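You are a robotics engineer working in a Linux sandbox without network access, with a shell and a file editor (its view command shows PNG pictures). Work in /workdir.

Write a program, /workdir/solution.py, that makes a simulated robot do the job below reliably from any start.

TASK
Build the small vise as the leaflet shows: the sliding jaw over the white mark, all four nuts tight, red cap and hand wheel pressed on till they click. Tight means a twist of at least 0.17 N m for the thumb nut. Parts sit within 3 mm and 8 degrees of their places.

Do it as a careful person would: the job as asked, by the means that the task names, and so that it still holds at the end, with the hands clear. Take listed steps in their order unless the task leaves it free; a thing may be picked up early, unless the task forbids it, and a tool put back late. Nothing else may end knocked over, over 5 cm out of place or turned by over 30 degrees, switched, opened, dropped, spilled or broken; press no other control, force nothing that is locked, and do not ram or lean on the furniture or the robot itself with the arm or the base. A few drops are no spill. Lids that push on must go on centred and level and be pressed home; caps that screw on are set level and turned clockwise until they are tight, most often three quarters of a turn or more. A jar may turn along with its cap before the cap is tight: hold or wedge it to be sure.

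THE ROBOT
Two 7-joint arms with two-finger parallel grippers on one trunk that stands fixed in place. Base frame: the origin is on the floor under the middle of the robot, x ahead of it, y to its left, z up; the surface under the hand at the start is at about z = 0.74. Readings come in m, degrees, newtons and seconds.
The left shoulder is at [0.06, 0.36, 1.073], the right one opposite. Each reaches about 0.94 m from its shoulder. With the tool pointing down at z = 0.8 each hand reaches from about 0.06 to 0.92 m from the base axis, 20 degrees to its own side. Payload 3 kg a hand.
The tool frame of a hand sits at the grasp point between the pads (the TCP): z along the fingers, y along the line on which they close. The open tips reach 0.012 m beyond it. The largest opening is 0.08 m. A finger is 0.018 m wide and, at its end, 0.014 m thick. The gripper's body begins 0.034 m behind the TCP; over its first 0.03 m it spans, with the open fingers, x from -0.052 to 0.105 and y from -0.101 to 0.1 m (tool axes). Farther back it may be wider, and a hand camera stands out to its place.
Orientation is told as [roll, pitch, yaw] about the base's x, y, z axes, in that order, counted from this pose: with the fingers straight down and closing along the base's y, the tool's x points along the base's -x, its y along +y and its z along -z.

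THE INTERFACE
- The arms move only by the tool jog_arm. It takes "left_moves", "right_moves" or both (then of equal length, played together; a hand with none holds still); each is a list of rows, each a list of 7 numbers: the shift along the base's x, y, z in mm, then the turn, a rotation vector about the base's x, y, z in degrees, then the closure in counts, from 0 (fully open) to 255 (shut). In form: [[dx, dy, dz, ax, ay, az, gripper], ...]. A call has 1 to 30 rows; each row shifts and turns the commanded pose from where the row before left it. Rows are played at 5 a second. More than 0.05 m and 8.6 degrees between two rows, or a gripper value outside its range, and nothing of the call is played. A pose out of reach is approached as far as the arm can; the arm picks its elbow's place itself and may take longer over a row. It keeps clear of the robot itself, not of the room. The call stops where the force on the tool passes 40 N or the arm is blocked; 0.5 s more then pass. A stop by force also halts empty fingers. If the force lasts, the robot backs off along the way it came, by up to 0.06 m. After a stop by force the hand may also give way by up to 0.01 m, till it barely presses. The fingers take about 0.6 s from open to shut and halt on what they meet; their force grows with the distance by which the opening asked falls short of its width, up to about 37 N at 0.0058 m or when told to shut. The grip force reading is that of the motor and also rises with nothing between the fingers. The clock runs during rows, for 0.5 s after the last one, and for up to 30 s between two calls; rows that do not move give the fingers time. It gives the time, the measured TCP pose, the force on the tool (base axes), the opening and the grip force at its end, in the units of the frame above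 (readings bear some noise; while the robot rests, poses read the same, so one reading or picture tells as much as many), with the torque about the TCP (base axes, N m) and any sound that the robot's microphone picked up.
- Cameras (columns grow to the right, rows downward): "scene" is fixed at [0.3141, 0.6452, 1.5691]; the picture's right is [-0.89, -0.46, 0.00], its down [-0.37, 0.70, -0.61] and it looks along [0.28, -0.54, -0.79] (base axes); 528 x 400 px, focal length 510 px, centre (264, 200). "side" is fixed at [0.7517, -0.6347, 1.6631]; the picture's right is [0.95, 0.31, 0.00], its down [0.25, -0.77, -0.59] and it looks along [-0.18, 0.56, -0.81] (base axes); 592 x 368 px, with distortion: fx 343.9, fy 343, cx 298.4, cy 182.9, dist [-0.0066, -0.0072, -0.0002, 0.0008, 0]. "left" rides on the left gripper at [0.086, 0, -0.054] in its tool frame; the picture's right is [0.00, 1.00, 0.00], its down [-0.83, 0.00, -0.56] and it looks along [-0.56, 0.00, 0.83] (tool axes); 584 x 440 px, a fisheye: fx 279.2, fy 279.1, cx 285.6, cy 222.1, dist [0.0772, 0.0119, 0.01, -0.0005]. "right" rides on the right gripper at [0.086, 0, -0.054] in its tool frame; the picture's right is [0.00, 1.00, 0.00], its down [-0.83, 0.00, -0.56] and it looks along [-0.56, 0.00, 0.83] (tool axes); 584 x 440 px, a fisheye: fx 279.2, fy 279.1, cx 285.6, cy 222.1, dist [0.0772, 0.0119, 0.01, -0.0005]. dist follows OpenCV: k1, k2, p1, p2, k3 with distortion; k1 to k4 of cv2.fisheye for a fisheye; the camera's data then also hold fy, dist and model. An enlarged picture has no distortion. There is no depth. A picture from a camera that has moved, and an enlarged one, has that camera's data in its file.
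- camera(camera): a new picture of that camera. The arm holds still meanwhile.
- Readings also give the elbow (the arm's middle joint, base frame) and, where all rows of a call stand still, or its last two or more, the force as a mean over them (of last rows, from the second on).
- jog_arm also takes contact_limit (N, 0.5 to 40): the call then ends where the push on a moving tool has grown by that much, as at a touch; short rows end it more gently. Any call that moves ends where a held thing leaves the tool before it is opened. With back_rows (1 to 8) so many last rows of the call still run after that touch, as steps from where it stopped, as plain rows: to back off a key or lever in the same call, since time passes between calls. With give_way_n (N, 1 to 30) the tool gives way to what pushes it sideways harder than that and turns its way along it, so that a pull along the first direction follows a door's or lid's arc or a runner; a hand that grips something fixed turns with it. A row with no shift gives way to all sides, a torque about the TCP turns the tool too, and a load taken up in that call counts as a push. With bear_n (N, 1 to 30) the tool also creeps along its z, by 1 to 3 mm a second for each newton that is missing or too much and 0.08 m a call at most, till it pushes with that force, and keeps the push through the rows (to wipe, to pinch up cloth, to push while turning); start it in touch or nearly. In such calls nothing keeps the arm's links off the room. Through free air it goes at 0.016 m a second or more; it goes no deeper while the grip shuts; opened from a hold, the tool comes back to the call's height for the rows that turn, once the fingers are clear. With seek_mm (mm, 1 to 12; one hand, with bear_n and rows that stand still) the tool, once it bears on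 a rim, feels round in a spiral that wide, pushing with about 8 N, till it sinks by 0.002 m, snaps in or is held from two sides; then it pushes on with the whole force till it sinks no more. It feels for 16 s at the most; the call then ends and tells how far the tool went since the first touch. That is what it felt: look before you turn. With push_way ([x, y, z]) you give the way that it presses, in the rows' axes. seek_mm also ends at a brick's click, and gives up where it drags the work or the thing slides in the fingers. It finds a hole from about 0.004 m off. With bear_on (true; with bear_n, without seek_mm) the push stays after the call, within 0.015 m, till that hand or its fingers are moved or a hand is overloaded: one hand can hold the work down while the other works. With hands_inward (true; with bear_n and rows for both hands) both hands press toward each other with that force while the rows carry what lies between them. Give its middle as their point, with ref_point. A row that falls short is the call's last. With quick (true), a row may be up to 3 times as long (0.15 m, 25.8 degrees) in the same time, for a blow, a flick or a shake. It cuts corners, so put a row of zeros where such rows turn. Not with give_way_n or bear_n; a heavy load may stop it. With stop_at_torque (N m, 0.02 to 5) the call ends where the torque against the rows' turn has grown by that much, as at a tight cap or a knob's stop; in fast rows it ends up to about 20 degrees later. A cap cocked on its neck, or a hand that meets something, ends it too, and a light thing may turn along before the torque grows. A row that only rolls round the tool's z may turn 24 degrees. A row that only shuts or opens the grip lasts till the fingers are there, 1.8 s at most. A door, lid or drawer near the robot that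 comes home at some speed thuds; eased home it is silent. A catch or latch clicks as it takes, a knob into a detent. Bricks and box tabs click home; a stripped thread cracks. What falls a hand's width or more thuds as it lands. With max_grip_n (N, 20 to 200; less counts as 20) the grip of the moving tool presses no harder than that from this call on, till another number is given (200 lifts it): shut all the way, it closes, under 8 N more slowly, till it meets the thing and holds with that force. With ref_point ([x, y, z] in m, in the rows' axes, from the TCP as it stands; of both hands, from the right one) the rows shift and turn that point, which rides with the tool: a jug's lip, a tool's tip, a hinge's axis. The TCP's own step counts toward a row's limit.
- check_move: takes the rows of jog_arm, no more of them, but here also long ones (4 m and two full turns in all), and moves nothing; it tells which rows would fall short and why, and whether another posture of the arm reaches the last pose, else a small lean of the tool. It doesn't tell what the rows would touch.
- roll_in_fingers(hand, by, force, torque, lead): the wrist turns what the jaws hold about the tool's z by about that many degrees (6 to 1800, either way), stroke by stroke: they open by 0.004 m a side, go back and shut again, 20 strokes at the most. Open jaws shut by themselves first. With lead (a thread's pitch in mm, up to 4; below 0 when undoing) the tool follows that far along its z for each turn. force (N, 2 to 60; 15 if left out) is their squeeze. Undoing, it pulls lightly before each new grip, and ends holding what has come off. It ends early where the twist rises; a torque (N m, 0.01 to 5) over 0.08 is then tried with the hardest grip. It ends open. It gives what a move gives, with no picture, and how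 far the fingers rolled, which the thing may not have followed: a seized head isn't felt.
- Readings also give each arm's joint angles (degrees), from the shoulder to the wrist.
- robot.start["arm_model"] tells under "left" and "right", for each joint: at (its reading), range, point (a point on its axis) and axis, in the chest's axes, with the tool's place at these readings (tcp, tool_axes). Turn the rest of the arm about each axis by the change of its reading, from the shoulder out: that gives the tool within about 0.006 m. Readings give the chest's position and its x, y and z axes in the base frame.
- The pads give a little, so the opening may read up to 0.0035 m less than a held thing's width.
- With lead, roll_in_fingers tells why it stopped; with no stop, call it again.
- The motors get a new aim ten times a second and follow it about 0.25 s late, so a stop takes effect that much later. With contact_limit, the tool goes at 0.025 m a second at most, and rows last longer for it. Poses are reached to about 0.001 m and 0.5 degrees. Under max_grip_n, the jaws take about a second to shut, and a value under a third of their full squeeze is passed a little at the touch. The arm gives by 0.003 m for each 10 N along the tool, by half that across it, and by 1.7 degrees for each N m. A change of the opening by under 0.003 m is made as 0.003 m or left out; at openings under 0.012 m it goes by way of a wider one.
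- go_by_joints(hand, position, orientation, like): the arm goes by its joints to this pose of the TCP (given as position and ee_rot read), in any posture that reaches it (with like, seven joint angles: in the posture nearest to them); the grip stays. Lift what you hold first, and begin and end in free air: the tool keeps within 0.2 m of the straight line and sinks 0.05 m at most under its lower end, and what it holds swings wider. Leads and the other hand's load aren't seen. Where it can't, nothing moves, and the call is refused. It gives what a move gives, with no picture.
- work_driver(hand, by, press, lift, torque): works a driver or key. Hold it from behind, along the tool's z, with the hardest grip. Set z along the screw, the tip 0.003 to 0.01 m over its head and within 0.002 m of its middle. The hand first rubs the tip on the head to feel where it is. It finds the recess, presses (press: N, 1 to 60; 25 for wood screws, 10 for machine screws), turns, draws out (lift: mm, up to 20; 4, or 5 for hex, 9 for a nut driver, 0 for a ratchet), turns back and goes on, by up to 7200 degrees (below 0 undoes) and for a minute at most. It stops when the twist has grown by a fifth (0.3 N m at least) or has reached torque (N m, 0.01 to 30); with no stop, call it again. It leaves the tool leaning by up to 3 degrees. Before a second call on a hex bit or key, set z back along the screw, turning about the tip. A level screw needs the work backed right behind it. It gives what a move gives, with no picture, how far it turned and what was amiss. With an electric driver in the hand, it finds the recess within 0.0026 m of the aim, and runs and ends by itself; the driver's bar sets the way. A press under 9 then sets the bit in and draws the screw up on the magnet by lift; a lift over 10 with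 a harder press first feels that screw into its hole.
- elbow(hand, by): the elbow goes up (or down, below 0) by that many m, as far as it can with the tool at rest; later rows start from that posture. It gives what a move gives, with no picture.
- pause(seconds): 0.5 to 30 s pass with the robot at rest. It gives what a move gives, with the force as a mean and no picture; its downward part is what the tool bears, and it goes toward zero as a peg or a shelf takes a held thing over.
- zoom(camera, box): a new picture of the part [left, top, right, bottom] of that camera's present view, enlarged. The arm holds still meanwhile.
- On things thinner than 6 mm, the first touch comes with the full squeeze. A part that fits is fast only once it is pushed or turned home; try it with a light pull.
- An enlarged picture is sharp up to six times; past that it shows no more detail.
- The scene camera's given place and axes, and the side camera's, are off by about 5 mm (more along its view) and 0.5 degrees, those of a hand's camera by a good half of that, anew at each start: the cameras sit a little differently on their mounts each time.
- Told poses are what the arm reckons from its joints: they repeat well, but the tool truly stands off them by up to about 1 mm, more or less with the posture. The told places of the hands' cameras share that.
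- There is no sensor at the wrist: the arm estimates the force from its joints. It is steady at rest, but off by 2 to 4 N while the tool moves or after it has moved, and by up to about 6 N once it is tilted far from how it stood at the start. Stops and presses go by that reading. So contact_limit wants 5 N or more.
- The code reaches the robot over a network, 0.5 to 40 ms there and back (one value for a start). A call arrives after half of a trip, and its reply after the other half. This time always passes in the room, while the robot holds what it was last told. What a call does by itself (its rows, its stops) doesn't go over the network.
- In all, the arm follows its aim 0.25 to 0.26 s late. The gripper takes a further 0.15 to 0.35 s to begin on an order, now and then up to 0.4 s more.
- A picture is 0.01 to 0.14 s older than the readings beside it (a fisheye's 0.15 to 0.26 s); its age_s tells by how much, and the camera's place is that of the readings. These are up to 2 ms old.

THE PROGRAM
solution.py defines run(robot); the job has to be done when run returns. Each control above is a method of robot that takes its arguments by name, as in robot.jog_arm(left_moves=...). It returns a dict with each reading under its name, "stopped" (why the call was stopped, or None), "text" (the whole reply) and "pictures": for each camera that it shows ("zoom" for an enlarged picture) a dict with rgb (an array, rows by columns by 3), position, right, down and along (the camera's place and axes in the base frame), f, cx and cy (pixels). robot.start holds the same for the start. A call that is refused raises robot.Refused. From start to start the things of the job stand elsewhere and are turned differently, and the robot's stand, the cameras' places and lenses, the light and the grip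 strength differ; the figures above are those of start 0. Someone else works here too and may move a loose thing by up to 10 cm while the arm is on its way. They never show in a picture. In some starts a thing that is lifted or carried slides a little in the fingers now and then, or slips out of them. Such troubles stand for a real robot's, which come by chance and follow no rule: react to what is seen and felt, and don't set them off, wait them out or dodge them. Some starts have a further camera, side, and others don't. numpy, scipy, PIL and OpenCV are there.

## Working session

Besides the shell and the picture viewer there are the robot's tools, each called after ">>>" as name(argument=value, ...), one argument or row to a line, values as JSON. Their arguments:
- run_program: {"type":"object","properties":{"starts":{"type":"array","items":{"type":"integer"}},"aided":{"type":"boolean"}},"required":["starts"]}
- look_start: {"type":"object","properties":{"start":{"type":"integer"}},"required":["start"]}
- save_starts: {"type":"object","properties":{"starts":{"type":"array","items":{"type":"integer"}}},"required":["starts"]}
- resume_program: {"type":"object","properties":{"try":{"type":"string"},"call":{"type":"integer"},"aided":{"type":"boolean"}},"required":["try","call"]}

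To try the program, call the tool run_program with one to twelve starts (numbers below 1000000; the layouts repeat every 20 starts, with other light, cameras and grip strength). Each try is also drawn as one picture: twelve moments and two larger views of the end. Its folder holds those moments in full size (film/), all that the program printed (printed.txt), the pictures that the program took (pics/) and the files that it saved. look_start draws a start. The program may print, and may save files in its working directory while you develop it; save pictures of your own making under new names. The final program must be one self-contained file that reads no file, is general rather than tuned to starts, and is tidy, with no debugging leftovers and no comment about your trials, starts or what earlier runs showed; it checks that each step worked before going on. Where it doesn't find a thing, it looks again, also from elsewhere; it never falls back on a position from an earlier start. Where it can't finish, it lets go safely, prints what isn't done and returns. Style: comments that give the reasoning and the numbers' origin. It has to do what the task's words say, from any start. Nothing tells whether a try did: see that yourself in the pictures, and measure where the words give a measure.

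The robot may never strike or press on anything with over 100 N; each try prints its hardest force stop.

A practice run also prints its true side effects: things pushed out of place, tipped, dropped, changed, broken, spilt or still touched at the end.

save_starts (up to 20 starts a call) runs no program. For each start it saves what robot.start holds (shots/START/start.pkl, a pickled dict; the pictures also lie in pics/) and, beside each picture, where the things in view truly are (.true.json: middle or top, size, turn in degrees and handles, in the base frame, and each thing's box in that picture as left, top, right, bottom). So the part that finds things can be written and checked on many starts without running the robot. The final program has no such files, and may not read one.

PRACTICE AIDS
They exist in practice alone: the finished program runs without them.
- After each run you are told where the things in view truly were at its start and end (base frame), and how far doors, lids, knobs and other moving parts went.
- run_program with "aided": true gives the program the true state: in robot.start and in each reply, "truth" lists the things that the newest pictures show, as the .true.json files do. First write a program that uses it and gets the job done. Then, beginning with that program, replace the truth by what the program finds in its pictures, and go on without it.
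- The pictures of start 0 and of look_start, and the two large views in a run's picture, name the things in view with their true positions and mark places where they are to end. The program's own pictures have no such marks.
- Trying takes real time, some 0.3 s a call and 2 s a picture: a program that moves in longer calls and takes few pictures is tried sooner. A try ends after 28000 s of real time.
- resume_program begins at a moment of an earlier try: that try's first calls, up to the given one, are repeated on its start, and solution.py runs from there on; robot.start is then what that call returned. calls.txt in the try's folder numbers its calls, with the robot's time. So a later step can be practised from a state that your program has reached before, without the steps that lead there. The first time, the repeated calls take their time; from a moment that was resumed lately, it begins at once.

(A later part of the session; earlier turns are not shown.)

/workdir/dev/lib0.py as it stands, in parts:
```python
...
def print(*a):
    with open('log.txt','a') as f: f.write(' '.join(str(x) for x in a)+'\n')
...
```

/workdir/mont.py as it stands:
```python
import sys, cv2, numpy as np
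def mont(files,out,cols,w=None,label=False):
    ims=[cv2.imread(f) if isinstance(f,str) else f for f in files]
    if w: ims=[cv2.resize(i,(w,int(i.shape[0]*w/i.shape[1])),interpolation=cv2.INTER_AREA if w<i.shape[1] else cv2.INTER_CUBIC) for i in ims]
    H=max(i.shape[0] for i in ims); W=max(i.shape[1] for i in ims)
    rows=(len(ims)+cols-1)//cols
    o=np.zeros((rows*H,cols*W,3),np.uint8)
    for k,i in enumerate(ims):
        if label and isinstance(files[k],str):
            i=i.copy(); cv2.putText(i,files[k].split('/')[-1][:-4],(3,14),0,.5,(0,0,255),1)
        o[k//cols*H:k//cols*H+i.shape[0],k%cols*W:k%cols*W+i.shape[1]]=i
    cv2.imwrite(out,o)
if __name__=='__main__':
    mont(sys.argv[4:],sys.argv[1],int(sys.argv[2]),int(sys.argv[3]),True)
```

```bash
cd /workdir; sed -n 1,260p src/70_job.py
```

```text
# ---------------------------------------------------------------------------------------------
# The job.
# ---------------------------------------------------------------------------------------------

LOOKOUTS = np.array([PARKED, (420, 150, 1080), (640, 330, 1060)])      # from here a camera overlooks half the table
ELSEWHERE = [((0, 0, 0), 0), ((40, -70, -40), 20), ((-10, 70, -30), -20)]      # their shift and yaw on further looks
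TOUCH = 8.0          # N; the force reading wanders by up to 4 N while the arm moves
TIGHT = 0.25         # N m; half as much again as the task asks, since the reading is an estimate
SLIPPED = "it has slipped from the fingers"
PATIENCE = 12        # so many troubles with one step, and the job is given up


class Trouble(Exception):
    """Something is not as expected. The hands are then freed, and the table is looked over anew."""


def demand(condition, trouble):
    if not condition:
        raise Trouble(trouble)


class Job:
    def __init__(self, robot):
        self.robot, self.scene, self.arms = robot, Scene(), [Arm(robot, "left"), Arm(robot, "right")]
        self.planner = Planner(self.scene, self.arms)
        self.move = None                                               # the one whose part is in a hand
        self.fresh = False                                             # whether the scene is up to date

    @property
    def steps(self):
        """Those that are still to be done."""
        return STEPS[len(self.scene.built):]

    # --- getting about ---

    def route(self, arm, start, goal, move=None):
        """Goals that lead up, round the shoulder and down again, on the lowest way that is clear."""
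        shapes = [(hand_shape(round(arm.opening if move is None else move.width)), np.eye(4))]
        shapes += [(move.thing.shape, inv(move.hold))] if move else []
        # Things may have been moved since they were seen; none is higher than the saddle on its board (82).
        floor = TABLE + (95 if norm((goal - start)[:2, 3]) > 60 else 20)
        lowest = [min(place(pose @ inner, shape.tips)[:, 2].min() for shape, inner in shapes) for pose in (start, goal)]
        best, widest = [goal], -np.inf
        for height, inset in sorted(grid(np.arange(0, 280, 35), (0, 100)), key=sum):
            ends = [moved(pose, max(floor + height - low, 0) * Z) for pose, low in zip((start, goal), lowest)]
            way = [ends[0], *arm.arc(*[arm.drawn_in(pose, inset) for pose in ends]), ends[1]]
            poses = np.array(arm.path(way[0], way[1:]))
            clear = min(np.min(self.scene.room(shape, poses @ inner, [move and move.thing], 25))
                        for shape, inner in shapes)
            clear -= 25 * np.isinf(arm.strain(poses)).any()
            if clear > widest + 1:
                best, widest = way + [goal], clear
            if clear >= 20:
                break
        log('  route', arm.side, round(float(widest), 1), height, inset) if widest < 20 else 0  #DEBUG
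        return best

    def travel(self, arm, goal):
        for other in self.arms:
            if other is not arm:
                self.park(other)
        arm.go(*self.route(arm, arm.aim, goal, self.move))
        if "out of reach" in arm.text:
            self.planner.barred.append((arm, goal[:3, 3]))
        demand(not arm.stopped, "the arm was stopped on its way" if self.move is None or arm.holds else SLIPPED)

    def park(self, arm):
        goal = tool_down(PARKED * (1, arm.sign, 1), 0)
        if norm(goal - arm.pose) > 5:
            arm.go(*(self.route(arm, arm.aim, goal) if self.scene.chart else [goal]))
        if arm.twisted and arm.pose[2, 3] > goal[2, 3] - 120:
            arm.untwist(goal)

    # --- looking ---

    def survey(self, count):
        """Finds everything anew, in pictures from three places over each half of the table."""
        views, (offset, yaw) = [], ELSEWHERE[count % len(ELSEWHERE)]
        for arm in self.arms:
            self.park(arm)
        for arm in self.arms:
            arm.grip(OPEN)
            if arm.camera is CAMERA:
                arm.calibrate()
            for at in LOOKOUTS + offset:
                arm.go(tool_down(at * (1, arm.sign, 1), yaw * arm.sign))
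                views += arm.overlook()
            arm.go(tool_down(PARKED * (1, arm.sign, 1), 0))
        self.scene.update(views, self.steps)
        debug_survey(self, views)  #DEBUG
        demand(self.scene.bed, "the bed is not in sight")

    def inspect(self, arm, thing, yaw):
        """Takes a close look at a loose part, and a second from elsewhere unless it plainly rests as usual."""
        scene, kind, views, share = self.scene, thing.kind, [], 0
        others, pose = scene.solids(thing), thing.pose

        def worth(match):
            fixed, loose = scene.bed + scene.built, set(others) & set(scene.loose)
            return match[1] * (match[1] > 0 and scene.has_room(Thing(thing.shape, match[0]), fixed, loose))

        for stages in (1, 3):
            goal = self.planner.viewpoint(arm, thing, yaw, views)
            if goal is None:
                break
            self.travel(arm, goal)
            arm.grip(OPEN)
            views.append(arm.look(place(thing.pose, thing.shape.corners)[:, None] + 20 * sphere(8)))
            guesses = (thing.pose, pose)[:len(views)]
            found = [fit(thing.shape, guess, views, others, 3, (2, 2, 2, 4, 4, 6)) for guess in guesses]
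            for stage in range(stages):
                if stage < 2 or max(map(second, found)) < 1.3 * kind.enough:
                    found.append(locate(kind, thing.middle, views, others, stage, (16, 16, 4)))
            pose, share = max(found, key=worth)
            rest = settled(kind, pose, scene.level(place(pose, thing.shape.middle)))
            debug_inspect(self, arm, views[-1], thing, pose, share)  #DEBUG
            if rest is not None and angle(rest[:3, :3] @ kind.ups[0], Z) < 1 and share > 1.3 * kind.enough:
                break
        demand(share > 0.9 * kind.enough, "it is no longer where it was seen")
        # Pictures tell little about distance; the ground that the part rests on tells the rest.
        if rest is not None:
            pose, _ = fit(thing.shape, rest, views, others, 3, (4, 4, 0.3, 0.3, 0.3, 5))
        log('   settled', rest is not None, ps(pose))  #DEBUG
        thing.pose = unspun(kind, pose)

    def follow_vise(self, view, others):
        """Brings the vise's pose up to date; it is loose on the table. Tells whether it showed."""
        vise, now = self.scene.vise(*others), self.scene.bed[0].pose
        guesses = search(vise, [flat(now) @ frame(turn(a * Z)) for a in range(-4, 5, 2)], [view],
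                         grid(*[np.arange(-12, 13, 2)] * 2, [0]), 2, 2)
        found = [fit(vise, guess, [view], others, 3, (4, 4, 1, 0.3, 0.3, 2)) for guess in [flat(now), *guesses]]
        pose, share = found[0] if found[0][1] > 0.85 * max(map(second, found)) else max(found, key=second)
        log('   vise', ps(inv(now) @ pose), [round(f[1], 2) for f in found], 'z', round(pose[2, 3], 1))  #DEBUG
        if share > 0.3:
            self.scene.move_vise(pose)
        return share > 0.3

    def sight(self, move, step, first=False):
        """Measures in one picture how the part lies in the hand and where its seat is."""
        arm, thing, scene = move.arm, move.thing, self.scene
        seat, way = step.target(scene)
        around = grid((-45, 45), (-45, 45), [0]) @ scene.bed[0].pose[:3, :3].T
        view = arm.look(np.r_[place(arm.aim @ inv(move.hold), thing.shape.corners), place(seat, thing.shape.corners),
                              place(seat, thing.shape.middle) + 30 * way * (1, 1, 0) + around])
        demand(arm.holds, SLIPPED)
        # Between flat pads a part can only slide along them and turn about the line on which they close.
        thing.pose = arm.pose @ inv(move.hold)
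        prior = thing.pose  #DEBUG
        firm = fit(thing.shape, thing.pose, [view], (), 2, (1.5, 0.5, 1, 1, 2, 1), arm.pose)
        turned = [arm.pose @ frame(turn(a * Y)) @ inv(move.hold) for a in range(-20, 21, 4)]
        shifts = grid(np.arange(-12, 13), [0], np.arange(-3, 16)) @ arm.pose[:3, :3].T
        slid = [fit(thing.shape, pose, [view], (), 3, (3, 0.5, 3, 1, 6, 1), arm.pose)
                for pose in search(thing.shape, turned, [view], shifts, 1.5, 3)]
        pose, _ = firm if firm[1] > thing.kind.doubt * max(map(second, slid)) else max(slid, key=second)
        log('   in hand', ps(inv(arm.pose) @ pose @ move.hold), round(firm[1], 2), [round(f[1], 2) for f in slid])  #DEBUG
        thing.pose, move.hold = pose, inv(pose) @ arm.pose
        shown = (first or step.kind is not WHEEL) and self.follow_vise(view, [thing])
        host = step.host_in(scene)
        if host.kind is not BED:
            before = host.pose  #DEBUG
            host.pose, _ = fit(host.shape, host.pose, [view], scene.solids(host), 2.5, (2, 2, 0.4, 0.3, 0.3, 2))
            log('   host', ps(inv(before) @ host.pose), round(_, 2))  #DEBUG
        debug_shot(view, [(thing.shape, thing.pose, ()), (scene.vise(), scene.bed[0].pose, [thing])], 'sight', kind=thing.kind.name, prior=prior)  #DEBUG
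        demand(shown or not first, "the vise is no longer where it was seen")

    def check(self, arm, thing, step):
        """Looks whether the part has come to rest in its seat."""
        thing.pose = step.target(self.scene)[0]
        view = arm.look(place(thing.pose, thing.shape.corners)[:, None] + 30 * sphere(8))
        self.follow_vise(view, [thing])
        thing.pose, sits = step.judge(self.scene, view, self.scene.solids(thing))
        debug_shot(view, [(thing.shape, thing.pose, self.scene.solids(thing)), (self.scene.vise(), self.scene.bed[0].pose, [thing])], 'check', kind=thing.kind.name)  #DEBUG
        return sits

    # --- handling ---

    def take(self, move):
        """From over the part, goes in with the fingers as wide as there is room for, and grips it."""
        arm = move.arm
        openings = np.minimum(move.width + np.array([16, 12, 8, SPREAD]), OPEN)
        rooms = [self.scene.room(hand_shape(opening), move.pick[None], [move.thing], 2.5)[0][0] for opening in openings]
        self.travel(arm, move.pick @ shift(z=-HOVER))
        arm.grip(openings[np.argmax(rooms + openings / 50)])
        arm.go(move.pick, step=6, contact_limit=TOUCH + 2)
        arm.rest()
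        self.move, met = move, norm((arm.pose - move.pick)[:3, 3]) > 3
        if not met:
            arm.grip(0)
            arm.rest()
        st(arm, '  gripped', move.pick)  #DEBUG
        if not arm.holds or move.final and not move.width - 4 < arm.gap < move.width + 2:
            self.planner.avoided.append(move.pick)
            raise Trouble("the fingers met something" if met else "the fingers did not close on it as planned")
        missed = frame(None, unplace(move.pick, arm.pose[:3, 3]) * (1, 0, 1))      # the pads centre it across
        move.hold, move.put = move.hold @ missed, move.put @ missed
        move.width = move.width if move.final else np.ceil(arm.gap + 1)

    def lift(self, arm):
        """Tells whether what the hand holds comes up freely; no part weighs more than 5 N."""
        return arm.go(moved(arm.aim, 25 * Z), step=6, contact_limit=TOUCH + 6)

    def let_go(self, spread):
        """Opens the fingers a little and draws them off, to where the camera has a good view."""
        move, self.move = self.move, None
        arm = move.arm
        move.thing.pose = arm.pose @ inv(move.hold) if arm.holds else move.thing.pose
        arm.grip(min(move.width + spread, OPEN) if arm.opening == 0 else arm.opening)
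        arm.go(arm.aim @ shift(z=-16), step=4)
        arm.go(arm.aim @ shift(z=16 - HOVER), step=20)
        arm.grip(OPEN)

    def set_down(self, move):
        """Puts the part down at move.put, to be taken anew."""
        arm, thing, kind = move.arm, move.thing, move.thing.kind
        put = move.put @ inv(move.hold)
        level = self.scene.level(place(put, thing.shape.middle))
        goal = moved(move.put, max(level + 0.5 - place(put, thing.shape.tips)[:, 2].min(), 0) * Z)
        self.travel(arm, moved(goal, RISE * Z))
        arm.go(goal, step=3, contact_limit=TOUCH)
        st(arm, '  set down', goal)  #DEBUG
        demand(arm.holds, SLIPPED)
        demand(arm.pose[2, 3] < goal[2, 3] + 14, "something lies where it was to be put down")
        self.let_go(12)
        rest = settled(kind, thing.pose, level, 28)
        thing.pose = unspun(kind, thing.pose if rest is None else rest)

    def install(self, move, step):
        """Lines the part up with its seat and puts it in. It may slide in the fingers, so a look comes first."""
        arm, scene = move.arm, self.scene
        move.hold = inv(step.target(scene, step.short)[0]) @ move.put   # told from the twin that matches the seat

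        def tool(back):
            return step.target(scene, back)[0] @ move.hold

        if step.kind is WHEEL:
            # On its way in it hides the vise, so that is seen from where the keep lies between wheel and camera.
            self.travel(arm, tool(40 * tool(0)[:3, 0] @ step.target(scene)[1] - 45) @ shift(z=-115))
            self.sight(move, step, first=True)
        self.travel(arm, moved(tool(step.depth + 12), (RISE - 12) * Z))
        self.sight(move, step, first=step.kind is not WHEEL)
        for _ in range(5):
            room = scene.room(hand_shape(move.width), tool(step.short)[None], [move.thing])[0][0]
            demand(room > -2.5 and np.isfinite(arm.strain([tool(step.short)])), "it has shifted too far in the fingers")
            if arm.go(tool(step.depth + 12), tool(step.depth + 3), step=5, contact_limit=TOUCH + 2):
                self.sight(move, step)
                arm.go(tool(step.depth + 1.5), step=1)
                arm.rest()
                st(arm, '  lined up', tool(step.depth + 1.5))  #DEBUG
                if self.insert(arm, step, tool(step.short)):
                    return
            way = step.target(scene)[1]
            back = min((tool(step.depth + 12) - arm.aim)[:3, 3] @ way, -10)
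            free = arm.go(moved(arm.aim, back * way), step=4, contact_limit=TOUCH + 6) or "out of reach" in arm.text
            demand(free, "it sticks" if arm.holds else SLIPPED)
            self.sight(move, step)
        self.planner.avoided.append(move.put)
        raise Trouble("it does not go in")

    def insert(self, arm, step, goal):
        """Eases the part in till the tool is at goal, feeling for the way if need be. Tells whether it went in."""
```

```bash
cd /workdir; sed -n 260,500p src/70_job.py
```

```text
        """Eases the part in till the tool is at goal, feeling for the way if need be. Tells whether it went in."""
        seat, way = step.target(self.scene)
        arm.heard = ""

        def advance():
            """Goes on till the part touches. Gives what is left of its way."""
            arm.go(moved(goal, 3 * way), step=2, contact_limit=TOUCH)
            arm.rest()
            st(arm, '  advanced', goal)  #DEBUG
            demand(arm.holds, SLIPPED)
            return (goal - arm.pose)[:3, 3] @ way

        left = advance()
        if left > 2.5 or step.kind is NUT:
            arm.play([arm.aim] * 5, bear_n=TOUCH + 2 * (step.kind is not NUT), seek_mm=3, push_way=way.tolist())
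            if step.kind is NUT:
                return self.catch(arm, seat)
            left = advance()
        entered = left < max(2.5, (step.depth - step.short) / 3)
        return entered and (step.kind not in (CAP, WHEEL) or self.press(arm, way))

    def catch(self, arm, seat):
        """Turns the nut into the start of its thread. Tells whether it then holds against a light pull."""
        arm.rest()
        st(arm, '  sought', seat)  #DEBUG
        axis = shift(*seat[:3, 3])
        arm.play([axis @ frame(turn(-a * Z)) @ inv(axis) @ arm.aim for a in range(0, 50, 6)], bear_n=4)
        arm.rest()
        start = arm.pose
        arm.go(moved(start, 6 * Z), step=2)
        arm.wait()
        st(arm, '  pulled', start)  #DEBUG
        return arm.holds and arm.pose[2, 3] < start[2, 3] + 1.5

    def press(self, arm, way):
        """Presses in steps of 2 mm (some 4 N each) till the click is heard. Tells whether it was."""
        start = arm.aim  #DEBUG
        for by in [2] * 9 + [15]:          # where the bed slides away first, its mass holds against a brisk push
            if arm.clicked or abs(arm.force @ way) > 30:
                break
            arm.go(moved(arm.aim, by * way), step=by)
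            arm.wait()
            st(arm, '  press', start)  #DEBUG
        arm.go(moved(arm.aim, ((arm.pose - arm.aim)[:3, 3] @ way - abs(arm.force @ way) / 8) * way), step=2)
        return arm.clicked

    def tighten(self, move, step):
        """Runs the nut down its M6 thread (pitch 1) till the twist has been felt twice."""
        arm, left, felt = move.arm, step.short, 0
        at = np.r_[move.thing.middle[:2], step.target(self.scene)[0][2, 3] + 16.5]
        # The strokes turn by some 150 degrees, so they begin 90 before the middle of the last joint's range.
        seated = tool_down(at, heading(at - arm.shoulder) - 45 * arm.sign + 90)
        arm.grip(move.width + 12)
        arm.rest()
        for _ in range(8):
            arm.go(moved(seated, max(left, 0) * Z), step=8.3)
            left -= arm.roll(by=min(360 * max(left, 0) + 180, 1080), force=15, torque=TIGHT, lead=float(left > 0)) / 360
            st(arm, f'  rolled {left:.1f}', seated)  #DEBUG
            demand("nothing" not in arm.text, "it is not between the fingers")
            if "twist" in arm.text or left < 0:
                # The light grip may slip over a tight nut unfelt, so the hardest one goes on over a flute or two.
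                left, felt = 0, felt + ("twist" in arm.text)
                arm.go(seated, step=8.3)
                arm.grip(0)
                arm.play([arm.aim @ frame(turn(a * Z)) for a in range(3, 70, 3)], stop_at_torque=1.3 * TIGHT)
                st(arm, f'  twisted {bool(arm.stopped)}', seated)  #DEBUG
                felt += "torque" in str(arm.stopped)
                arm.grip(move.width + 12)
            if felt > 1:
                break
        demand(felt, "it does not get tight")

    # --- the steps ---

    def choose(self, step):
        """Picks the part for a step and takes a close look at it. Gives the arm that looked, and the part."""
        things = [thing for thing in self.scene.loose if thing.kind is step.kind]
        demand(things, "it is not in sight")
        things = [thing for thing in things if step.miss(self.scene, thing) < 8] or things
        move = self.planner.plan(things, step)
        thing = move.thing if move else things[0]
        arm = move.arm if move else min(self.arms, key=lambda arm: arm.radius(thing.middle))
        if arm.twisted:
            self.park(arm)
        self.inspect(arm, thing, yaw_of(move.pick[:3, :3] @ DOWN) if move else 0)
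        return arm, thing

    def make_room(self, thing, step):
        """Gives a move that brings a cramped part into the open, or else takes one of its neighbours away."""
        planner = self.planner
        if np.isfinite(planner.fitting(step, [thing])[0]).any():
            near = [other for other in self.scene.loose
                    if other is not thing and thing.distance(other.skin()).min() < 60]
            near.sort(key=lambda other: planner.table(thing.kind, thing.pose, True, [thing, other])[0].min())
            for other in [thing, *near]:
                move = planner.grab(other)
                if move and other is not thing:
                    self.inspect(move.arm, other, yaw_of(move.pick[:3, :3] @ DOWN))
                    move = planner.grab(other)
                if move:
                    return move
        planner.avoided, planner.barred = [], []                       # what has failed is all that is left to try
        raise Trouble("no hand can bring it to its seat")

    def build(self, step):
        """Brings one part to its seat, by way of other rests if need be, and gives it."""
        fastened = step.kind in (NUT, CAP, WHEEL)                      # the twist or the click shows that these are in
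        for _ in range(6):
            arm, thing = self.choose(step)
            placed = step.miss(self.scene, thing) < 8                  # an earlier try may have got it that far
            if placed and not fastened and self.check(arm, thing, step):
                return thing
            move = self.planner.plan([thing], step) or self.make_room(thing, step)
            debug_move(move)  #DEBUG
            self.take(move)
            if not self.lift(move.arm):
                demand(move.arm.holds, SLIPPED)
                demand(placed and step.kind is NUT, "it does not come up")
            elif move.final:
                self.install(move, step)
                thing.pose = step.target(self.scene)[0]
            else:
                self.set_down(move)
                continue
            if step.kind is NUT:
                self.tighten(move, step)
            self.let_go(step.spread + 5 * (step.kind is not SPINDLE))
            thing.pose = step.target(self.scene)[0]
            if fastened or self.check(move.arm, thing, step):
                return thing
        raise Trouble("it does not come to sit in its place")

    def align(self):
        """Fitting the last parts may have pushed the sliding jaw off the mark; it is led back by its cap."""
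        scene = self.scene
        riders = {thing: step for thing, step in zip(scene.built, STEPS)
                  if {step.kind, step.host} & {SADDLE, SLIDING_JAW}}
        saddle, jaw, cap, _ = riders
        for _ in range(4):
            move = self.planner.plan([cap], riders[cap])
            demand(move and move.final, "no hand can get at the cap")
            arm = move.arm
            goal = self.planner.viewpoint(arm, jaw, yaw_of(move.pick[:3, :3] @ DOWN), [])
            self.travel(arm, move.pick @ shift(z=-HOVER) if goal is None else goal)
            view = arm.look(place(jaw.pose, jaw.shape.corners)[:, None] + 50 * sphere(8))
            demand(self.follow_vise(view, list(riders)), "the vise is no longer where it was seen")
            found = [fit(jaw.shape, jaw.pose @ shift(x), [view], scene.solids(jaw), 2, (2, 1, 0.4, 0.3, 0.3, 2))
                     for x in range(-6, 7, 2)]
            pose, share = max(found, key=second)
            demand(share > jaw.kind.enough, "it is not in sight")
            along, mark = scene.bed[0].pose[:3, 0], riders[saddle].target(scene)[0]
            off = (pose - mark)[:3, 3] @ along
            log('   align', round(off, 2), round(share, 2), ps(inv(mark) @ pose))  #DEBUG
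            debug_shot(view, [(jaw.shape, pose, scene.solids(jaw)), (scene.vise(*riders), scene.bed[0].pose, list(riders))], 'align', kind='jaw')  #DEBUG
            if abs(off) < 1.2:                                         # the task allows 3
                return
            for thing, step in riders.items():
                thing.pose = moved(mark, off * along) if thing is saddle else step.target(scene)[0]
            move.pick = moved(move.pick, (cap.pose - move.pick @ inv(move.hold))[:3, 3])
            self.take(move)
            goal = moved(arm.aim, -off * along)
            for _ in range(2):                                         # the arm gives under the jaw's friction
                arm.go(goal, step=1)
                arm.rest()
            st(arm, '  led', goal)  #DEBUG
            self.let_go(10)
        raise Trouble("it does not stay over the mark")

    def slide_bed(self):
        """Drags the bed by a side wall till a hand can get at every seat."""
        for _ in range(3):
            move = self.planner.drag(self.steps)
            if move is None:
                return
            debug_move(move)  #DEBUG
            self.take(move)
            move.arm.go(move.put, step=8)
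            st(move.arm, '  dragged', move.put)  #DEBUG
            move.thing = copy(move.thing)                              # where it has got to is for the survey to tell
            self.let_go(10)
            self.survey(0)

    def free_hands(self):
        """A part that is still held goes back to where it was taken from."""
        move = self.move
        if move:
            arm = move.arm
            if arm.holds and move.thing.kind is not BED and norm(arm.pose - move.pick) > 8 and self.lift(arm):
                arm.go(*self.route(arm, arm.aim, moved(move.pick, RISE * Z), move), step=20)
                arm.go(moved(arm.aim, (move.pick - arm.aim)[2, 3] * Z), step=3, contact_limit=TOUCH)
            self.let_go(8)
        for arm in self.arms:
            if arm.pose[2, 3] < TABLE + 80:
                arm.go(arm.aim @ shift(z=-40), step=8)
            self.park(arm)

    def finish(self):
        """Takes the steps in their order; after a trouble it looks anew and tries again. Tells whether all is done."""
        scene, troubles = self.scene, 0
        while troubles < PATIENCE:
            name = self.steps[0].kind.name if self.steps else SLIDING_JAW.name
            log('STEP', len(scene.built), name, 'call', self.robot.n, 'real', round(_tm.time() - self.robot.t0), 'sim', round(self.robot.time))  #DEBUG
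            debug_state(self)  #DEBUG
            try:
                if not self.fresh:
                    self.free_hands()
                    self.survey(troubles)
                    self.slide_bed()
                if not self.steps:
                    self.align()
                    return True
                thing = self.build(self.steps[0])
                scene.loose.remove(thing)
                scene.built.append(thing)
                self.planner.barred.clear()
                troubles, self.fresh = 0, thing.kind is not WHEEL      # the push on the wheel may slide the vise
            except (Trouble, self.robot.Refused, ValueError, cv2.error) as trouble:    # the last two: useless pictures
                print(f"{name}: {trouble}")
                log('TROUBLE', name, trouble, 'call', self.robot.n)  #DEBUG
                troubles, self.fresh = troubles + 1, False
        return False


def run(robot):
    robot = Spy(robot)  #DEBUG
    job = Job(robot)
    debug_begin(job)  #DEBUG
    done = job.finish()
    job.free_hands()
    undone = [step.kind.name for step in job.steps] or ["the sliding jaw's place over the mark"]
    print("The vise is built." if done else "Not done: " + ", ".join(undone))
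    log('END', done, 'real', round(_tm.time() - robot.t0), 'sim', round(robot.time))  #DEBUG
```

```bash
cd /workdir
cat > dev/probe.py <<'EOF'
def run(robot):
    print(robot.start["text"])
    print(robot.start.get("stopped"))
EOF
cp dev/probe.py solution.py; ls runs/032_start77/pics | sed -n 60,110p | tr '\n' ' '
```

```text
045_zoom.png 048_zoom.json 048_zoom.png 049_zoom.json 049_zoom.png 050_zoom.json 050_zoom.png 051_zoom.json 051_zoom.png 052_zoom.json 052_zoom.png 053_zoom.json 053_zoom.png 057_zoom.json 057_zoom.png 058_zoom.json 058_zoom.png 059_zoom.json 059_zoom.png 060_zoom.json 060_zoom.png 061_zoom.json 061_zoom.png 062_zoom.json 062_zoom.png 068_zoom.json 068_zoom.png 073_zoom.json 073_zoom.png 087_zoom.json 087_zoom.png 091_zoom.json 091_zoom.png 103_zoom.json 103_zoom.png 108_zoom.json 108_zoom.png 120_zoom.json 120_zoom.png 123_zoom.json 123_zoom.png 134_zoom.json 134_zoom.png 142_zoom.json 142_zoom.png 154_zoom.json 154_zoom.png 157_zoom.json 157_zoom.png 168_zoom.json 168_zoom.png 
```

>>> resume_program(
  try="032_start77",
  call=286,
)

```text
start 77: the program ran to its end; ended at 915 s after 0 calls; force stops 0; side effects: none; picture: runs/033_start77/film.png
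truly, at the start (base frame, m): blue vise bed middle [0.493, 0.01, 0.779], turned -45.0 degrees; vise spindle middle [0.543, 0.265, 0.77], turned 179.0 degrees; bronze saddle middle [0.403, 0.155, 0.789], turned -49.0 degrees; fixed jaw middle [0.32, 0.34, 0.771], turned 44.0 degrees; sliding jaw middle [0.373, 0.259, 0.771], turned -90.0 degrees; spindle keep middle [0.32, 0.18, 0.763], turned 119.0 degrees; copper jaw face middle [0.451, 0.332, 0.768], turned -170.0 degrees; copper jaw face middle [0.455, 0.25, 0.768], turned 16.0 degrees; thumb nut middle [0.365, -0.265, 0.763], turned -152.0 degrees; thumb nut middle [0.307, -0.238, 0.75], turned -152.0 degrees; thumb nut middle [0.449, -0.252, 0.763], turned 177.0 degrees; thumb nut middle [0.554, -0.222, 0.763], turned 50.0 degrees; retaining cap middle [0.339, -0.428, 0.751], turned 21.0 degrees; hand wheel middle [0.515, -0.333, 0.774], turned -83.0 degrees; fittings board middle [0.439, -0.284, 0.748], turned -96.0 degrees; jaw board middle [0.443, 0.266, 0.754], turned -90.0 degrees
truly, at the end (base frame, m): blue vise bed middle [0.492, 0.009, 0.779], turned -44.0 degrees; vise spindle middle [0.51, -0.008, 0.775], turned -134.0 degrees; bronze saddle middle [0.403, 0.155, 0.789], turned -49.0 degrees; fixed jaw middle [0.436, 0.064, 0.797], turned -45.0 degrees; sliding jaw middle [0.373, 0.259, 0.771], turned -90.0 degrees; spindle keep middle [0.551, -0.049, 0.789], turned 136.0 degrees; copper jaw face middle [0.45, 0.332, 0.768], turned -170.0 degrees; copper jaw face middle [0.455, 0.25, 0.768], turned 16.0 degrees; thumb nut middle [0.533, -0.067, 0.803], turned -145.0 degrees; thumb nut middle [0.307, -0.238, 0.75], turned -152.0 degrees; thumb nut middle [0.414, 0.049, 0.819], turned -159.0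 degrees; thumb nut middle [0.45, 0.087, 0.819], turned 76.0 degrees; retaining cap middle [0.339, -0.428, 0.751], turned 21.0 degrees; hand wheel middle [0.515, -0.333, 0.774], turned -60.0 degrees; fittings board middle [0.439, -0.284, 0.748], turned -96.0 degrees; blue work t-shirt middle [0.473, -0.553, 0.793], its own corners (two of the hem, then the upper outer ends) [[0.391, -0.536, 0.742], [0.415, -0.534, 0.741], [0.396, -0.59, 0.763], [0.388, -0.565, 0.741]], the middle of its top edge [0.501, -0.562, 0.841], 10% lying open
time: 915.2
left_position: [0.2752, -0.2366, 0.8177]
left_ee_rot: [0.0, 24.8, 177.6]
left_wrist_force: [0.0, 0.1, 0.7]
left_wrist_torque: [0.01, -0.03, 0.16]
left_finger_gap: 0.08
left_grasp_force: 0.0
left_joint angles: [51.7, 37.7, 23.5, 108.9, -60.9, 43.3, -64.1]
left_elbow: [0.1909, 0.1409, 1.277]
left hand out of reach, approached as far as the arm can: row 6 (row 6: the arm would meet the other arm; short by 0.009 m and 7.0 degrees)
right_position: [0.4198, -0.5204, 1.1006]
right_ee_rot: [0.0, -0.1, 0.3]
right_wrist_force: [0.5, 0.7, 0.9]
right_wrist_torque: [-0.24, -0.17, 0.11]
right_finger_gap: 0.0797
right_grasp_force: 0.0
right_joint angles: [-21.4, -28.6, -2.3, 142.8, -1.2, 65.6, -23.2]
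right_elbow: [-0.015, -0.3338, 1.3901]
left joints allow a turn about the tool's z of: [150.0, -150.0]
chest position: [-0.0003, -0.0001, 1.0729]
chest axes: [[1.0, 0.0, 0.0], [0.0, 1.0, 0.0], [0.0, 0.0, 1.0]]
None
```

```bash
cd /workdir; awk 'NR>=340{printf "%s:%s(%.1f)%s  ", $1,$2,$2-p,substr($4,1,1)} {p=$2} NR%8==0 && NR>=340{print ""}' runs/032_start77/calls.txt; ls runs/032_start77/film
```

```text
340:946.9(0.0)z  341:950.2(3.3)j  342:972.2(22.0)j  343:972.9(0.7)j  344:973.9(1.0)p  
345:974.0(0.1)z  346:978.5(4.5)j  347:979.2(0.7)j  348:980.2(1.0)p  349:980.2(0.0)z  350:986.8(6.6)j  351:988.4(1.6)j  352:991.9(3.5)j  
353:992.9(1.0)p  354:994.0(1.1)j  355:995.0(1.0)p  356:996.5(1.5)j  357:1001.3(4.8)j  358:1004.2(2.9)j  359:1005.1(0.9)j  360:1006.6(1.5)j  
361:1007.7(1.1)j  362:1009.5(1.8)j  363:1015.8(6.3)j  364:1022.2(6.4)j  365:1023.0(0.8)j  366:1024.0(1.0)p  367:1024.0(0.0)z  368:1030.8(6.8)j  
369:1036.7(5.9)j  370:1037.8(1.1)j  371:1041.1(3.3)j  372:1042.1(1.0)p  373:1043.4(1.3)j  374:1044.4(1.0)p  375:1045.9(1.5)j  376:1049.3(3.4)j  
377:1050.3(1.0)p  378:1050.3(0.0)z  379:1052.5(2.2)j  380:1053.5(1.0)p  381:1053.5(0.0)z  382:1054.8(1.3)j  383:1055.8(1.0)p  384:1056.9(1.1)j  
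385:1057.9(1.0)p  386:1061.6(3.7)j  387:1062.6(1.0)p  388:1064.9(2.3)j  389:1065.9(1.0)p  390:1067.0(1.1)j  391:1068.1(1.1)p  392:1069.4(1.3)j  
393:1070.4(1.0)p  394:1075.1(4.7)j  395:1140.3(65.2)r  396:1145.2(4.9)j  397:1226.0(80.8)r  398:1227.3(1.3)j  399:1228.4(1.1)j  400:1229.3(0.9)j  
401:1230.4(1.1)j  402:1231.1(0.7)j  403:1232.6(1.5)j  404:1233.8(1.2)j  405:1234.8(1.0)j  406:1241.3(6.5)j  407:1246.4(5.1)j  408:1247.1(0.7)j  
409:1248.1(1.0)p  410:1248.1(0.0)z  411:1250.2(2.1)j  412:1251.5(1.3)j  413:1254.8(3.3)j  414:1255.8(1.0)p  415:1257.7(1.9)j  416:1258.7(1.0)p  
417:1260.2(1.5)j  418:1263.8(3.6)j  419:1264.8(1.0)p  420:1264.8(0.0)z  421:1267.2(2.4)j  422:1268.2(1.0)p  423:1268.2(0.0)z  424:1269.7(1.5)j  
425:1270.7(1.0)p  426:1274.4(3.7)j  427:1275.4(1.0)p  428:1276.3(0.9)j  429:1277.8(1.5)j  430:1278.9(1.1)j  431:1280.4(1.5)j  432:1281.4(1.0)p  
433:1281.4(0.0)z  434:1286.0(4.6)j  435:1286.7(0.7)j  436:1287.7(1.0)p  437:1287.7(0.0)z  438:1290.2(2.5)j  439:1291.3(1.1)j  440:1294.6(3.3)j  
441:1295.6(1.0)p  442:1297.2(1.6)j  443:1298.2(1.0)p  444:1299.8(1.6)j  445:1303.9(4.1)j  446:1304.9(1.0)p  447:1304.9(0.0)z  448:1307.3(2.4)j  
449:1308.3(1.0)p  450:1308.3(0.0)z  451:1309.7(1.4)j  452:1310.7(1.0)p  453:1316.2(5.5)j  454:1317.2(1.0)p  455:1318.3(1.1)j  456:1319.7(1.4)j  
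457:1320.8(1.1)j  458:1321.9(1.1)j  459:1322.9(1.0)p  460:1322.9(0.0)z  461:1333.2(10.3)j  462:1336.8(3.6)j  463:1337.5(0.7)j  464:1338.5(1.0)p  
465:1338.5(0.0)z  466:1343.9(5.4)j  467:1344.6(0.7)j  468:1345.7(1.1)p  469:1345.7(0.0)z  470:1355.7(10.0)j  471:1357.2(1.5)j  472:1360.5(3.3)j  
473:1361.5(1.0)p  474:1362.6(1.1)j  475:1363.6(1.0)p  476:1365.2(1.6)j  477:1371.6(6.4)j  478:1374.5(2.9)j  479:1375.6(1.1)j  480:1376.9(1.3)j  
481:1378.2(1.3)j  482:1379.7(1.5)j  483:1386.8(7.1)j  484:1393.3(6.5)j  485:1394.4(1.1)j  486:1395.1(0.7)j  487:1396.1(1.0)p  488:1396.1(0.0)z  
489:1399.9(3.8)j  490:1400.6(0.7)j  491:1401.7(1.1)p  492:1401.7(0.0)z  493:1412.8(11.1)j  494:1413.9(1.1)j  495:1419.0(5.1)j  496:1420.5(1.5)j  
497:1423.8(3.3)j  498:1424.8(1.0)p  499:1425.9(1.1)j  500:1426.9(1.0)p  501:1428.4(1.5)j  502:1432.0(3.6)j  503:1434.9(2.9)j  504:1435.8(0.9)j  
505:1437.3(1.5)j  506:1438.4(1.1)j  507:1439.9(1.5)j  508:1446.9(7.0)j  509:1453.5(6.6)j  510:1454.6(1.1)j  511:1455.3(0.7)j  512:1456.3(1.0)p  
513:1456.3(0.0)z  514:1460.1(3.8)j  515:1460.8(0.7)j  516:1461.8(1.0)p  517:1461.8(0.0)z  518:1472.9(11.1)j  519:1474.0(1.1)j  520:1479.7(5.7)j  
521:1481.0(1.3)j  522:1484.3(3.3)j  523:1485.3(1.0)p  524:1486.4(1.1)j  525:1487.4(1.0)p  526:1488.9(1.5)j  527:1494.7(5.8)j  528:1497.6(2.9)j  
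529:1498.7(1.1)j  530:1500.2(1.5)j  531:1501.3(1.1)j  532:1502.5(1.2)j  533:1509.4(6.9)j  534:1515.9(6.5)j  535:1517.0(1.1)j  536:1517.8(0.8)j  
537:1518.8(1.0)p  538:1518.8(0.0)z  539:1522.5(3.7)j  540:1523.2(0.7)j  541:1524.2(1.0)p  542:1524.3(0.1)z  543:1529.5(5.2)j  544:1530.6(1.1)j  
545:1533.8(3.2)j  546:1534.8(1.0)p  547:1536.0(1.2)j  548:1537.0(1.0)p  549:1538.5(1.5)j  550:1543.6(5.1)j  551:1546.5(2.9)j  552:1547.6(1.1)j  
553:1548.9(1.3)j  554:1550.0(1.1)j  555:1551.5(1.5)j  556:1558.4(6.9)j  557:1559.5(1.1)j  558:1565.3(5.8)j  559:1566.0(0.7)j  560:1567.0(1.0)p  
561:1567.0(0.0)z  562:1568.9(1.9)j  563:1570.0(1.1)j  564:1573.3(3.3)j  565:1574.3(1.0)p  566:1575.4(1.1)j  567:1576.4(1.0)p  568:1577.9(1.5)j  
569:1580.7(2.8)j  570:1581.7(1.0)p  571:1581.7(0.0)z  572:1584.0(2.3)j  573:1585.1(1.1)p  574:1585.1(0.0)z  575:1586.4(1.3)j  576:1587.5(1.1)p  
577:1589.0(1.5)j  578:1590.0(1.0)p  579:1593.0(3.0)j  580:1593.9(0.9)j  581:1594.9(1.0)p  582:1595.8(0.9)j  583:1596.8(1.0)p  584:1597.5(0.7)j  
585:1598.8(1.3)j  586:1600.3(1.5)j  587:1601.5(1.2)j  588:1603.2(1.7)j  589:1609.5(6.3)j  590:1613.8(4.3)j  591:1614.5(0.7)j  592:1615.5(1.0)p  
593:1615.5(0.0)z  594:1618.0(2.5)j  595:1619.3(1.3)j  596:1622.6(3.3)j  597:1623.6(1.0)p  598:1624.7(1.1)j  599:1625.7(1.0)p  600:1627.2(1.5)j  
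601:1630.6(3.4)j  602:1631.6(1.0)p  603:1631.6(0.0)z  604:1634.0(2.4)j  605:1635.0(1.0)p  606:1635.0(0.0)z  607:1636.3(1.3)j  608:1637.3(1.0)p  
609:1639.7(2.4)j  610:1640.7(1.0)p  611:1641.6(0.9)j  612:1643.1(1.5)j  613:1644.2(1.1)j  614:1645.3(1.1)j  615:1646.3(1.0)p  616:1646.3(0.0)z  
617:1652.5(6.2)j  618:1656.5(4.0)j  619:1657.2(0.7)j  620:1658.2(1.0)p  621:1658.2(0.0)z  622:1660.6(2.4)j  623:1661.5(0.9)j  624:1664.8(3.3)j  
625:1665.8(1.0)p  626:1667.4(1.6)j  627:1668.4(1.0)p  628:1669.9(1.5)j  629:1674.5(4.6)j  630:1675.5(1.0)p  631:1675.5(0.0)z  632:1677.8(2.3)j  
633:1678.9(1.1)p  634:1678.9(0.0)z  635:1680.2(1.3)j  636:1681.2(1.0)p  637:1682.5(1.3)j  638:1683.5(1.0)p  639:1687.0(3.5)j  640:1687.9(0.9)j  
641:1689.0(1.1)p  642:1690.5(1.5)j  643:1692.0(1.5)j  644:1693.1(1.1)j  645:1694.2(1.1)j  646:1695.2(1.0)p  647:1695.2(0.0)z  648:1701.8(6.6)j  
649:1705.7(3.9)j  650:1706.5(0.8)j  651:1707.5(1.0)p  652:1707.5(0.0)z  653:1711.2(3.7)j  654:1711.9(0.7)j  655:1712.9(1.0)p  656:1712.9(0.0)z  
657:1715.7(2.8)j  658:1716.8(1.1)j  659:1720.1(3.3)j  660:1721.1(1.0)p  661:1722.7(1.6)j  662:1723.8(1.1)p  663:1725.3(1.5)j  664:1729.2(3.9)j  
665:1730.2(1.0)p  666:1730.2(0.0)z  667:1733.2(3.0)j  668:1734.2(1.0)p  669:1734.2(0.0)z  670:1736.2(2.0)j  671:1737.3(1.1)p  672:1737.3(0.0)z  
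673:1738.0(0.7)j  674:1739.1(1.1)p  675:1741.2(2.1)j  676:1742.2(1.0)p  677:1742.9(0.7)j  678:1743.9(1.0)p  679:1744.6(0.7)j  680:1745.6(1.0)p  
681:1746.3(0.7)j  682:1747.3(1.0)p  683:1748.0(0.7)j  684:1749.0(1.0)p  685:1749.8(0.8)j  686:1750.8(1.0)p  687:1752.5(1.7)j  688:1753.4(0.9)j  
689:1754.7(1.3)j  690:1755.8(1.1)j  691:1756.9(1.1)j  692:1762.5(5.6)j  693:1763.2(0.7)j  694:1763.9(0.7)j  695:1764.9(1.0)p  696:1764.9(0.0)z  
697:1764.9(0.0)z  698:1764.9(0.0)z  699:1765.0(0.1)z  700:1765.0(0.0)z  701:1765.0(0.0)z  702:1767.5(2.5)j  703:1768.5(1.0)p  704:1768.6(0.1)z  
705:1768.6(0.0)z  706:1768.6(0.0)z  707:1768.6(0.0)z  708:1768.6(0.0)z  709:1768.7(0.1)z  710:1770.9(2.2)j  711:1772.0(1.1)p  712:1772.0(0.0)z  
713:1772.0(0.0)z  714:1772.0(0.0)z  715:1772.0(0.0)z  716:1772.0(0.0)z  717:1772.0(0.0)z  718:1774.2(2.2)j  719:1774.9(0.7)j  720:1775.6(0.7)j  
721:1776.6(1.0)p  722:1776.6(0.0)z  723:1776.6(0.0)z  724:1776.6(0.0)z  725:1776.7(0.1)z  726:1776.7(0.0)z  727:1776.7(0.0)z  728:1779.2(2.5)j  
729:1780.2(1.0)p  730:1780.2(0.0)z  731:1780.2(0.0)z  732:1780.3(0.1)z  733:1780.3(0.0)z  734:1780.3(0.0)z  735:1780.3(0.0)z  736:1782.5(2.2)j  
737:1783.5(1.0)p  738:1783.5(0.0)z  739:1783.5(0.0)z  740:1783.5(0.0)z  741:1783.5(0.0)z  742:1783.5(0.0)z  743:1783.6(0.1)z  744:1786.4(2.8)j  
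745:1804.0(17.6)j  746:1805.0(1.0)p  747:1805.0(0.0)z  748:1807.0(2.0)j  749:1808.6(1.6)j  750:1811.9(3.3)j  751:1812.9(1.0)p  752:1814.0(1.1)j  
753:1815.0(1.0)p  754:1816.7(1.7)j  755:1817.7(1.0)p  756:1818.4(0.7)j  757:1819.4(1.0)p  758:1821.3(1.9)j  759:1822.8(1.5)j  760:1823.9(1.1)j  
761:1825.4(1.5)j  762:1827.4(2.0)j  763:1828.4(1.0)p  764:1828.4(0.0)z  765:1835.0(6.6)j  00_0s.png
01_24s.png
02_97s.png
03_123s.png
04_166s.png
05_233s.png
06_419s.png
07_705s.png
08_942s.png
09_1226s.png
10_1680s.png
11_1835s.png
```

>>> resume_program(
  try="032_start77",
  call=470,
)

```text
start 77: the program ran to its end; ended at 1356 s after 0 calls; force stops 1, the hardest at 70 N; side effects: none; picture: runs/034_start77/film.png
truly, at the start (base frame, m): blue vise bed middle [0.493, 0.01, 0.779], turned -45.0 degrees; vise spindle middle [0.543, 0.265, 0.77], turned 179.0 degrees; bronze saddle middle [0.403, 0.155, 0.789], turned -49.0 degrees; fixed jaw middle [0.32, 0.34, 0.771], turned 44.0 degrees; sliding jaw middle [0.373, 0.259, 0.771], turned -90.0 degrees; spindle keep middle [0.32, 0.18, 0.763], turned 119.0 degrees; copper jaw face middle [0.451, 0.332, 0.768], turned -170.0 degrees; copper jaw face middle [0.455, 0.25, 0.768], turned 16.0 degrees; thumb nut middle [0.365, -0.265, 0.763], turned -152.0 degrees; thumb nut middle [0.307, -0.238, 0.75], turned -152.0 degrees; thumb nut middle [0.449, -0.252, 0.763], turned 177.0 degrees; thumb nut middle [0.554, -0.222, 0.763], turned 50.0 degrees; retaining cap middle [0.339, -0.428, 0.751], turned 21.0 degrees; hand wheel middle [0.515, -0.333, 0.774], turned -83.0 degrees; fittings board middle [0.439, -0.284, 0.748], turned -96.0 degrees; jaw board middle [0.443, 0.266, 0.754], turned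 -90.0 degrees
truly, at the end (base frame, m): blue vise bed middle [0.492, 0.009, 0.779], turned -45.0 degrees; vise spindle middle [0.51, -0.009, 0.775], turned -134.0 degrees; fixed jaw middle [0.436, 0.064, 0.797], turned -45.0 degrees; spindle keep middle [0.551, -0.049, 0.789], turned 136.0 degrees; copper jaw face middle [0.45, 0.332, 0.768], turned -170.0 degrees; copper jaw face middle [0.455, 0.25, 0.768], turned 16.0 degrees; thumb nut middle [0.533, -0.068, 0.803], turned -145.0 degrees; thumb nut middle [0.569, -0.031, 0.803], turned -116.0 degrees; thumb nut middle [0.414, 0.049, 0.819], turned -159.0 degrees; thumb nut middle [0.45, 0.086, 0.819], turned 76.0 degrees; retaining cap middle [0.339, -0.428, 0.751], turned 21.0 degrees; hand wheel middle [0.515, -0.333, 0.774], turned -60.0 degrees; blue work t-shirt middle [0.473, -0.553, 0.792], its own corners (two of the hem, then the upper outer ends) [[0.391, -0.536, 0.742], [0.415, -0.534, 0.741], [0.396, -0.59, 0.763], [0.388, -0.565, 0.741]], the middle of its top edge [0.5, -0.563, 0.842], 10% lying open; fittings board middle [0.439, -0.284, 0.748], turned -96.0 degrees; yellow polishing cloth middle [0.48, 0.487, 0.759], its own corners [[0.615, 0.47, 0.741], [0.491, 0.446, 0.741], [0.37, 0.561, 0.741], [0.453, 0.431, 0.742]], 21% lying open; jaw board middle [0.443, 0.266, 0.754], turned -90.0 degrees
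time: 1355.7
left_position: [0.4203, 0.5197, 1.1]
left_ee_rot: [-0.1, 0.1, 0.3]
left_wrist_force: [0.7, 0.6, 0.2]
left_wrist_torque: [-0.13, 0.08, 0.01]
left_finger_gap: 0.08
left_grasp_force: 0.0
left_joint angles: [-14.7, -28.6, -8.3, 142.7, -4.3, 65.9, -20.0]
left_elbow: [-0.0201, 0.3509, 1.389]
right_position: [0.3576, -0.4229, 0.8276]
right_ee_rot: [-15.1, 0.0, -70.0]
right_wrist_force: [-0.2, 0.2, 2.1]
right_wrist_torque: [-0.14, -0.02, -0.02]
right_finger_gap: 0.0797
right_grasp_force: 0.0
right_joint angles: [-67.1, -3.1, 58.3, 164.4, -9.2, 30.8, 69.3]
right_elbow: [0.135, -0.3568, 1.3911]
right joints allow a turn about the tool's z of: [100.0, -280.0]
chest position: [-0.0001, -0.0006, 1.0729]
chest axes: [[1.0, 0.0, -0.0001], [0.0, 1.0, 0.0004], [0.0001, -0.0004, 1.0]]
stops so far: 1, the hardest at 70 N
None
```

>>> resume_program(
  try="032_start77",
  call=359,
)

```text
start 77: the program ran to its end; ended at 1005 s after 0 calls; force stops 1, the hardest at 70 N; side effects: none; picture: runs/035_start77/film.png
truly, at the start (base frame, m): blue vise bed middle [0.493, 0.01, 0.779], turned -45.0 degrees; vise spindle middle [0.543, 0.265, 0.77], turned 179.0 degrees; bronze saddle middle [0.403, 0.155, 0.789], turned -49.0 degrees; fixed jaw middle [0.32, 0.34, 0.771], turned 44.0 degrees; sliding jaw middle [0.373, 0.259, 0.771], turned -90.0 degrees; spindle keep middle [0.32, 0.18, 0.763], turned 119.0 degrees; copper jaw face middle [0.451, 0.332, 0.768], turned -170.0 degrees; copper jaw face middle [0.455, 0.25, 0.768], turned 16.0 degrees; thumb nut middle [0.365, -0.265, 0.763], turned -152.0 degrees; thumb nut middle [0.307, -0.238, 0.75], turned -152.0 degrees; thumb nut middle [0.449, -0.252, 0.763], turned 177.0 degrees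; thumb nut middle [0.554, -0.222, 0.763], turned 50.0 degrees; retaining cap middle [0.339, -0.428, 0.751], turned 21.0 degrees; hand wheel middle [0.515, -0.333, 0.774], turned -83.0 degrees; fittings board middle [0.439, -0.284, 0.748], turned -96.0 degrees; jaw board middle [0.443, 0.266, 0.754], turned -90.0 degrees
truly, at the end (base frame, m): blue vise bed middle [0.492, 0.009, 0.779], turned -44.0 degrees; vise spindle middle [0.51, -0.008, 0.775], turned -134.0 degrees; bronze saddle middle [0.403, 0.155, 0.789], turned -49.0 degrees; fixed jaw middle [0.436, 0.064, 0.797], turned -45.0 degrees; sliding jaw middle [0.373, 0.259, 0.771], turned -90.0 degrees; spindle keep middle [0.551, -0.049, 0.789], turned 136.0 degrees; copper jaw face middle [0.45, 0.332, 0.768], turned -170.0 degrees; copper jaw face middle [0.455, 0.25, 0.768], turned 16.0 degrees; thumb nut middle [0.533, -0.067, 0.803], turned -145.0 degrees; thumb nut middle [0.35, -0.03, 0.747], turned -66.0 degrees; thumb nut middle [0.414, 0.049, 0.819], turned -159.0 degrees; thumb nut middle [0.45, 0.087, 0.819], turned 76.0 degrees; retaining cap middle [0.339, -0.428, 0.751], turned 21.0 degrees; hand wheel middle [0.515, -0.333, 0.774], turned -60.0 degrees; fittings board middle [0.439, -0.284, 0.748], turned -96.0 degrees; jaw board middle [0.443, 0.266, 0.754], turned -90.0 degrees
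time: 1005.1
left_position: [0.4213, 0.5205, 1.0993]
left_ee_rot: [0.3, 0.1, 0.0]
left_wrist_force: [0.0, 0.3, -0.1]
left_mean force: [0.06, 0.33, -0.15]
left_wrist_torque: [-0.16, -0.05, 0.05]
left_finger_gap: 0.08
left_grasp_force: 0.0
left_joint angles: [-14.6, -28.4, -8.3, 142.6, -4.7, 65.7, -19.9]
left_elbow: [-0.0189, 0.3519, 1.3901]
right_position: [0.3501, -0.0411, 0.7561]
right_ee_rot: [-0.2, 12.7, 89.9]
right_wrist_force: [-0.2, 1.6, 2.2]
right_mean force: [-0.56, 1.5, 2.33]
right_wrist_torque: [-0.46, -0.14, 0.11]
right_finger_gap: 0.0369
right_grasp_force: 0.0
right_joint angles: [6.7, 32.1, 37.2, 137.6, -52.1, 37.0, -1.1]
right_elbow: [0.2759, -0.284, 1.3062]
right joints allow a turn about the tool's z of: [200.0, -220.0]
chest position: [-0.0002, -0.0001, 1.0729]
chest axes: [[1.0, 0.0, 0.0], [0.0, 1.0, 0.0], [0.0, 0.0, 1.0]]
stops so far: 1, the hardest at 70 N
None
```

```bash
cd /workdir; ls runs/032_start77/pics | grep png | awk -F_ '$1>=280 && $1<=470' | tr '\n' ' '; python mont.py /tmp/m.png 3 500 runs/032_start77/pics/{345,349,367,378,381,410}_zoom.png
```

```text
284_zoom.png 287_zoom.png 318_zoom.png 322_zoom.png 330_zoom.png 331_zoom.png 332_zoom.png 333_zoom.png 334_zoom.png 335_zoom.png 338_zoom.png 339_zoom.png 340_zoom.png 341_zoom.png 342_zoom.png 343_zoom.png 346_zoom.png 347_zoom.png 348_zoom.png 349_zoom.png 350_zoom.png 351_zoom.png 356_zoom.png 357_zoom.png 358_zoom.png 359_zoom.png 360_zoom.png 361_zoom.png 365_zoom.png 366_zoom.png 367_zoom.png 368_zoom.png 369_zoom.png 370_zoom.png 373_zoom.png 374_zoom.png 375_zoom.png 376_zoom.png 377_zoom.png 378_zoom.png 383_zoom.png 387_zoom.png 406_zoom.png 418_zoom.png 421_zoom.png 452_zoom.png 462_zoom.png 465_zoom.png [ WARN:0@0.019] global loadsave.cpp:275 findDecoder imread_('runs/032_start77/pics/345_zoom.png'):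 can't open/read file: check file path/integrity
[ WARN:0@0.060] global loadsave.cpp:275 findDecoder imread_('runs/032_start77/pics/381_zoom.png'): can't open/read file: check file path/integrity
[ WARN:0@0.060] global loadsave.cpp:275 findDecoder imread_('runs/032_start77/pics/410_zoom.png'): can't open/read file: check file path/integrity
Traceback (most recent call last):
  File "/workdir/mont.py", line 14, in <module>
    mont(sys.argv[4:],sys.argv[1],int(sys.argv[2]),int(sys.argv[3]),True)
    ~~~~^^^^^^^^^^^^^^^^^^^^^^^^^^^^^^^^^^^^^^^^^^^^^^^^^^^^^^^^^^^^^^^^^
  File "/workdir/mont.py", line 4, in mont
    if w: ims=[cv2.resize(i,(w,int(i.shape[0]*w/i.shape[1])),interpolation=cv2.INTER_AREA if w<i.shape[1] else cv2.INTER_CUBIC) for i in ims]
                                   ^^^^^^^
AttributeError: 'NoneType' object has no attribute 'shape'
```

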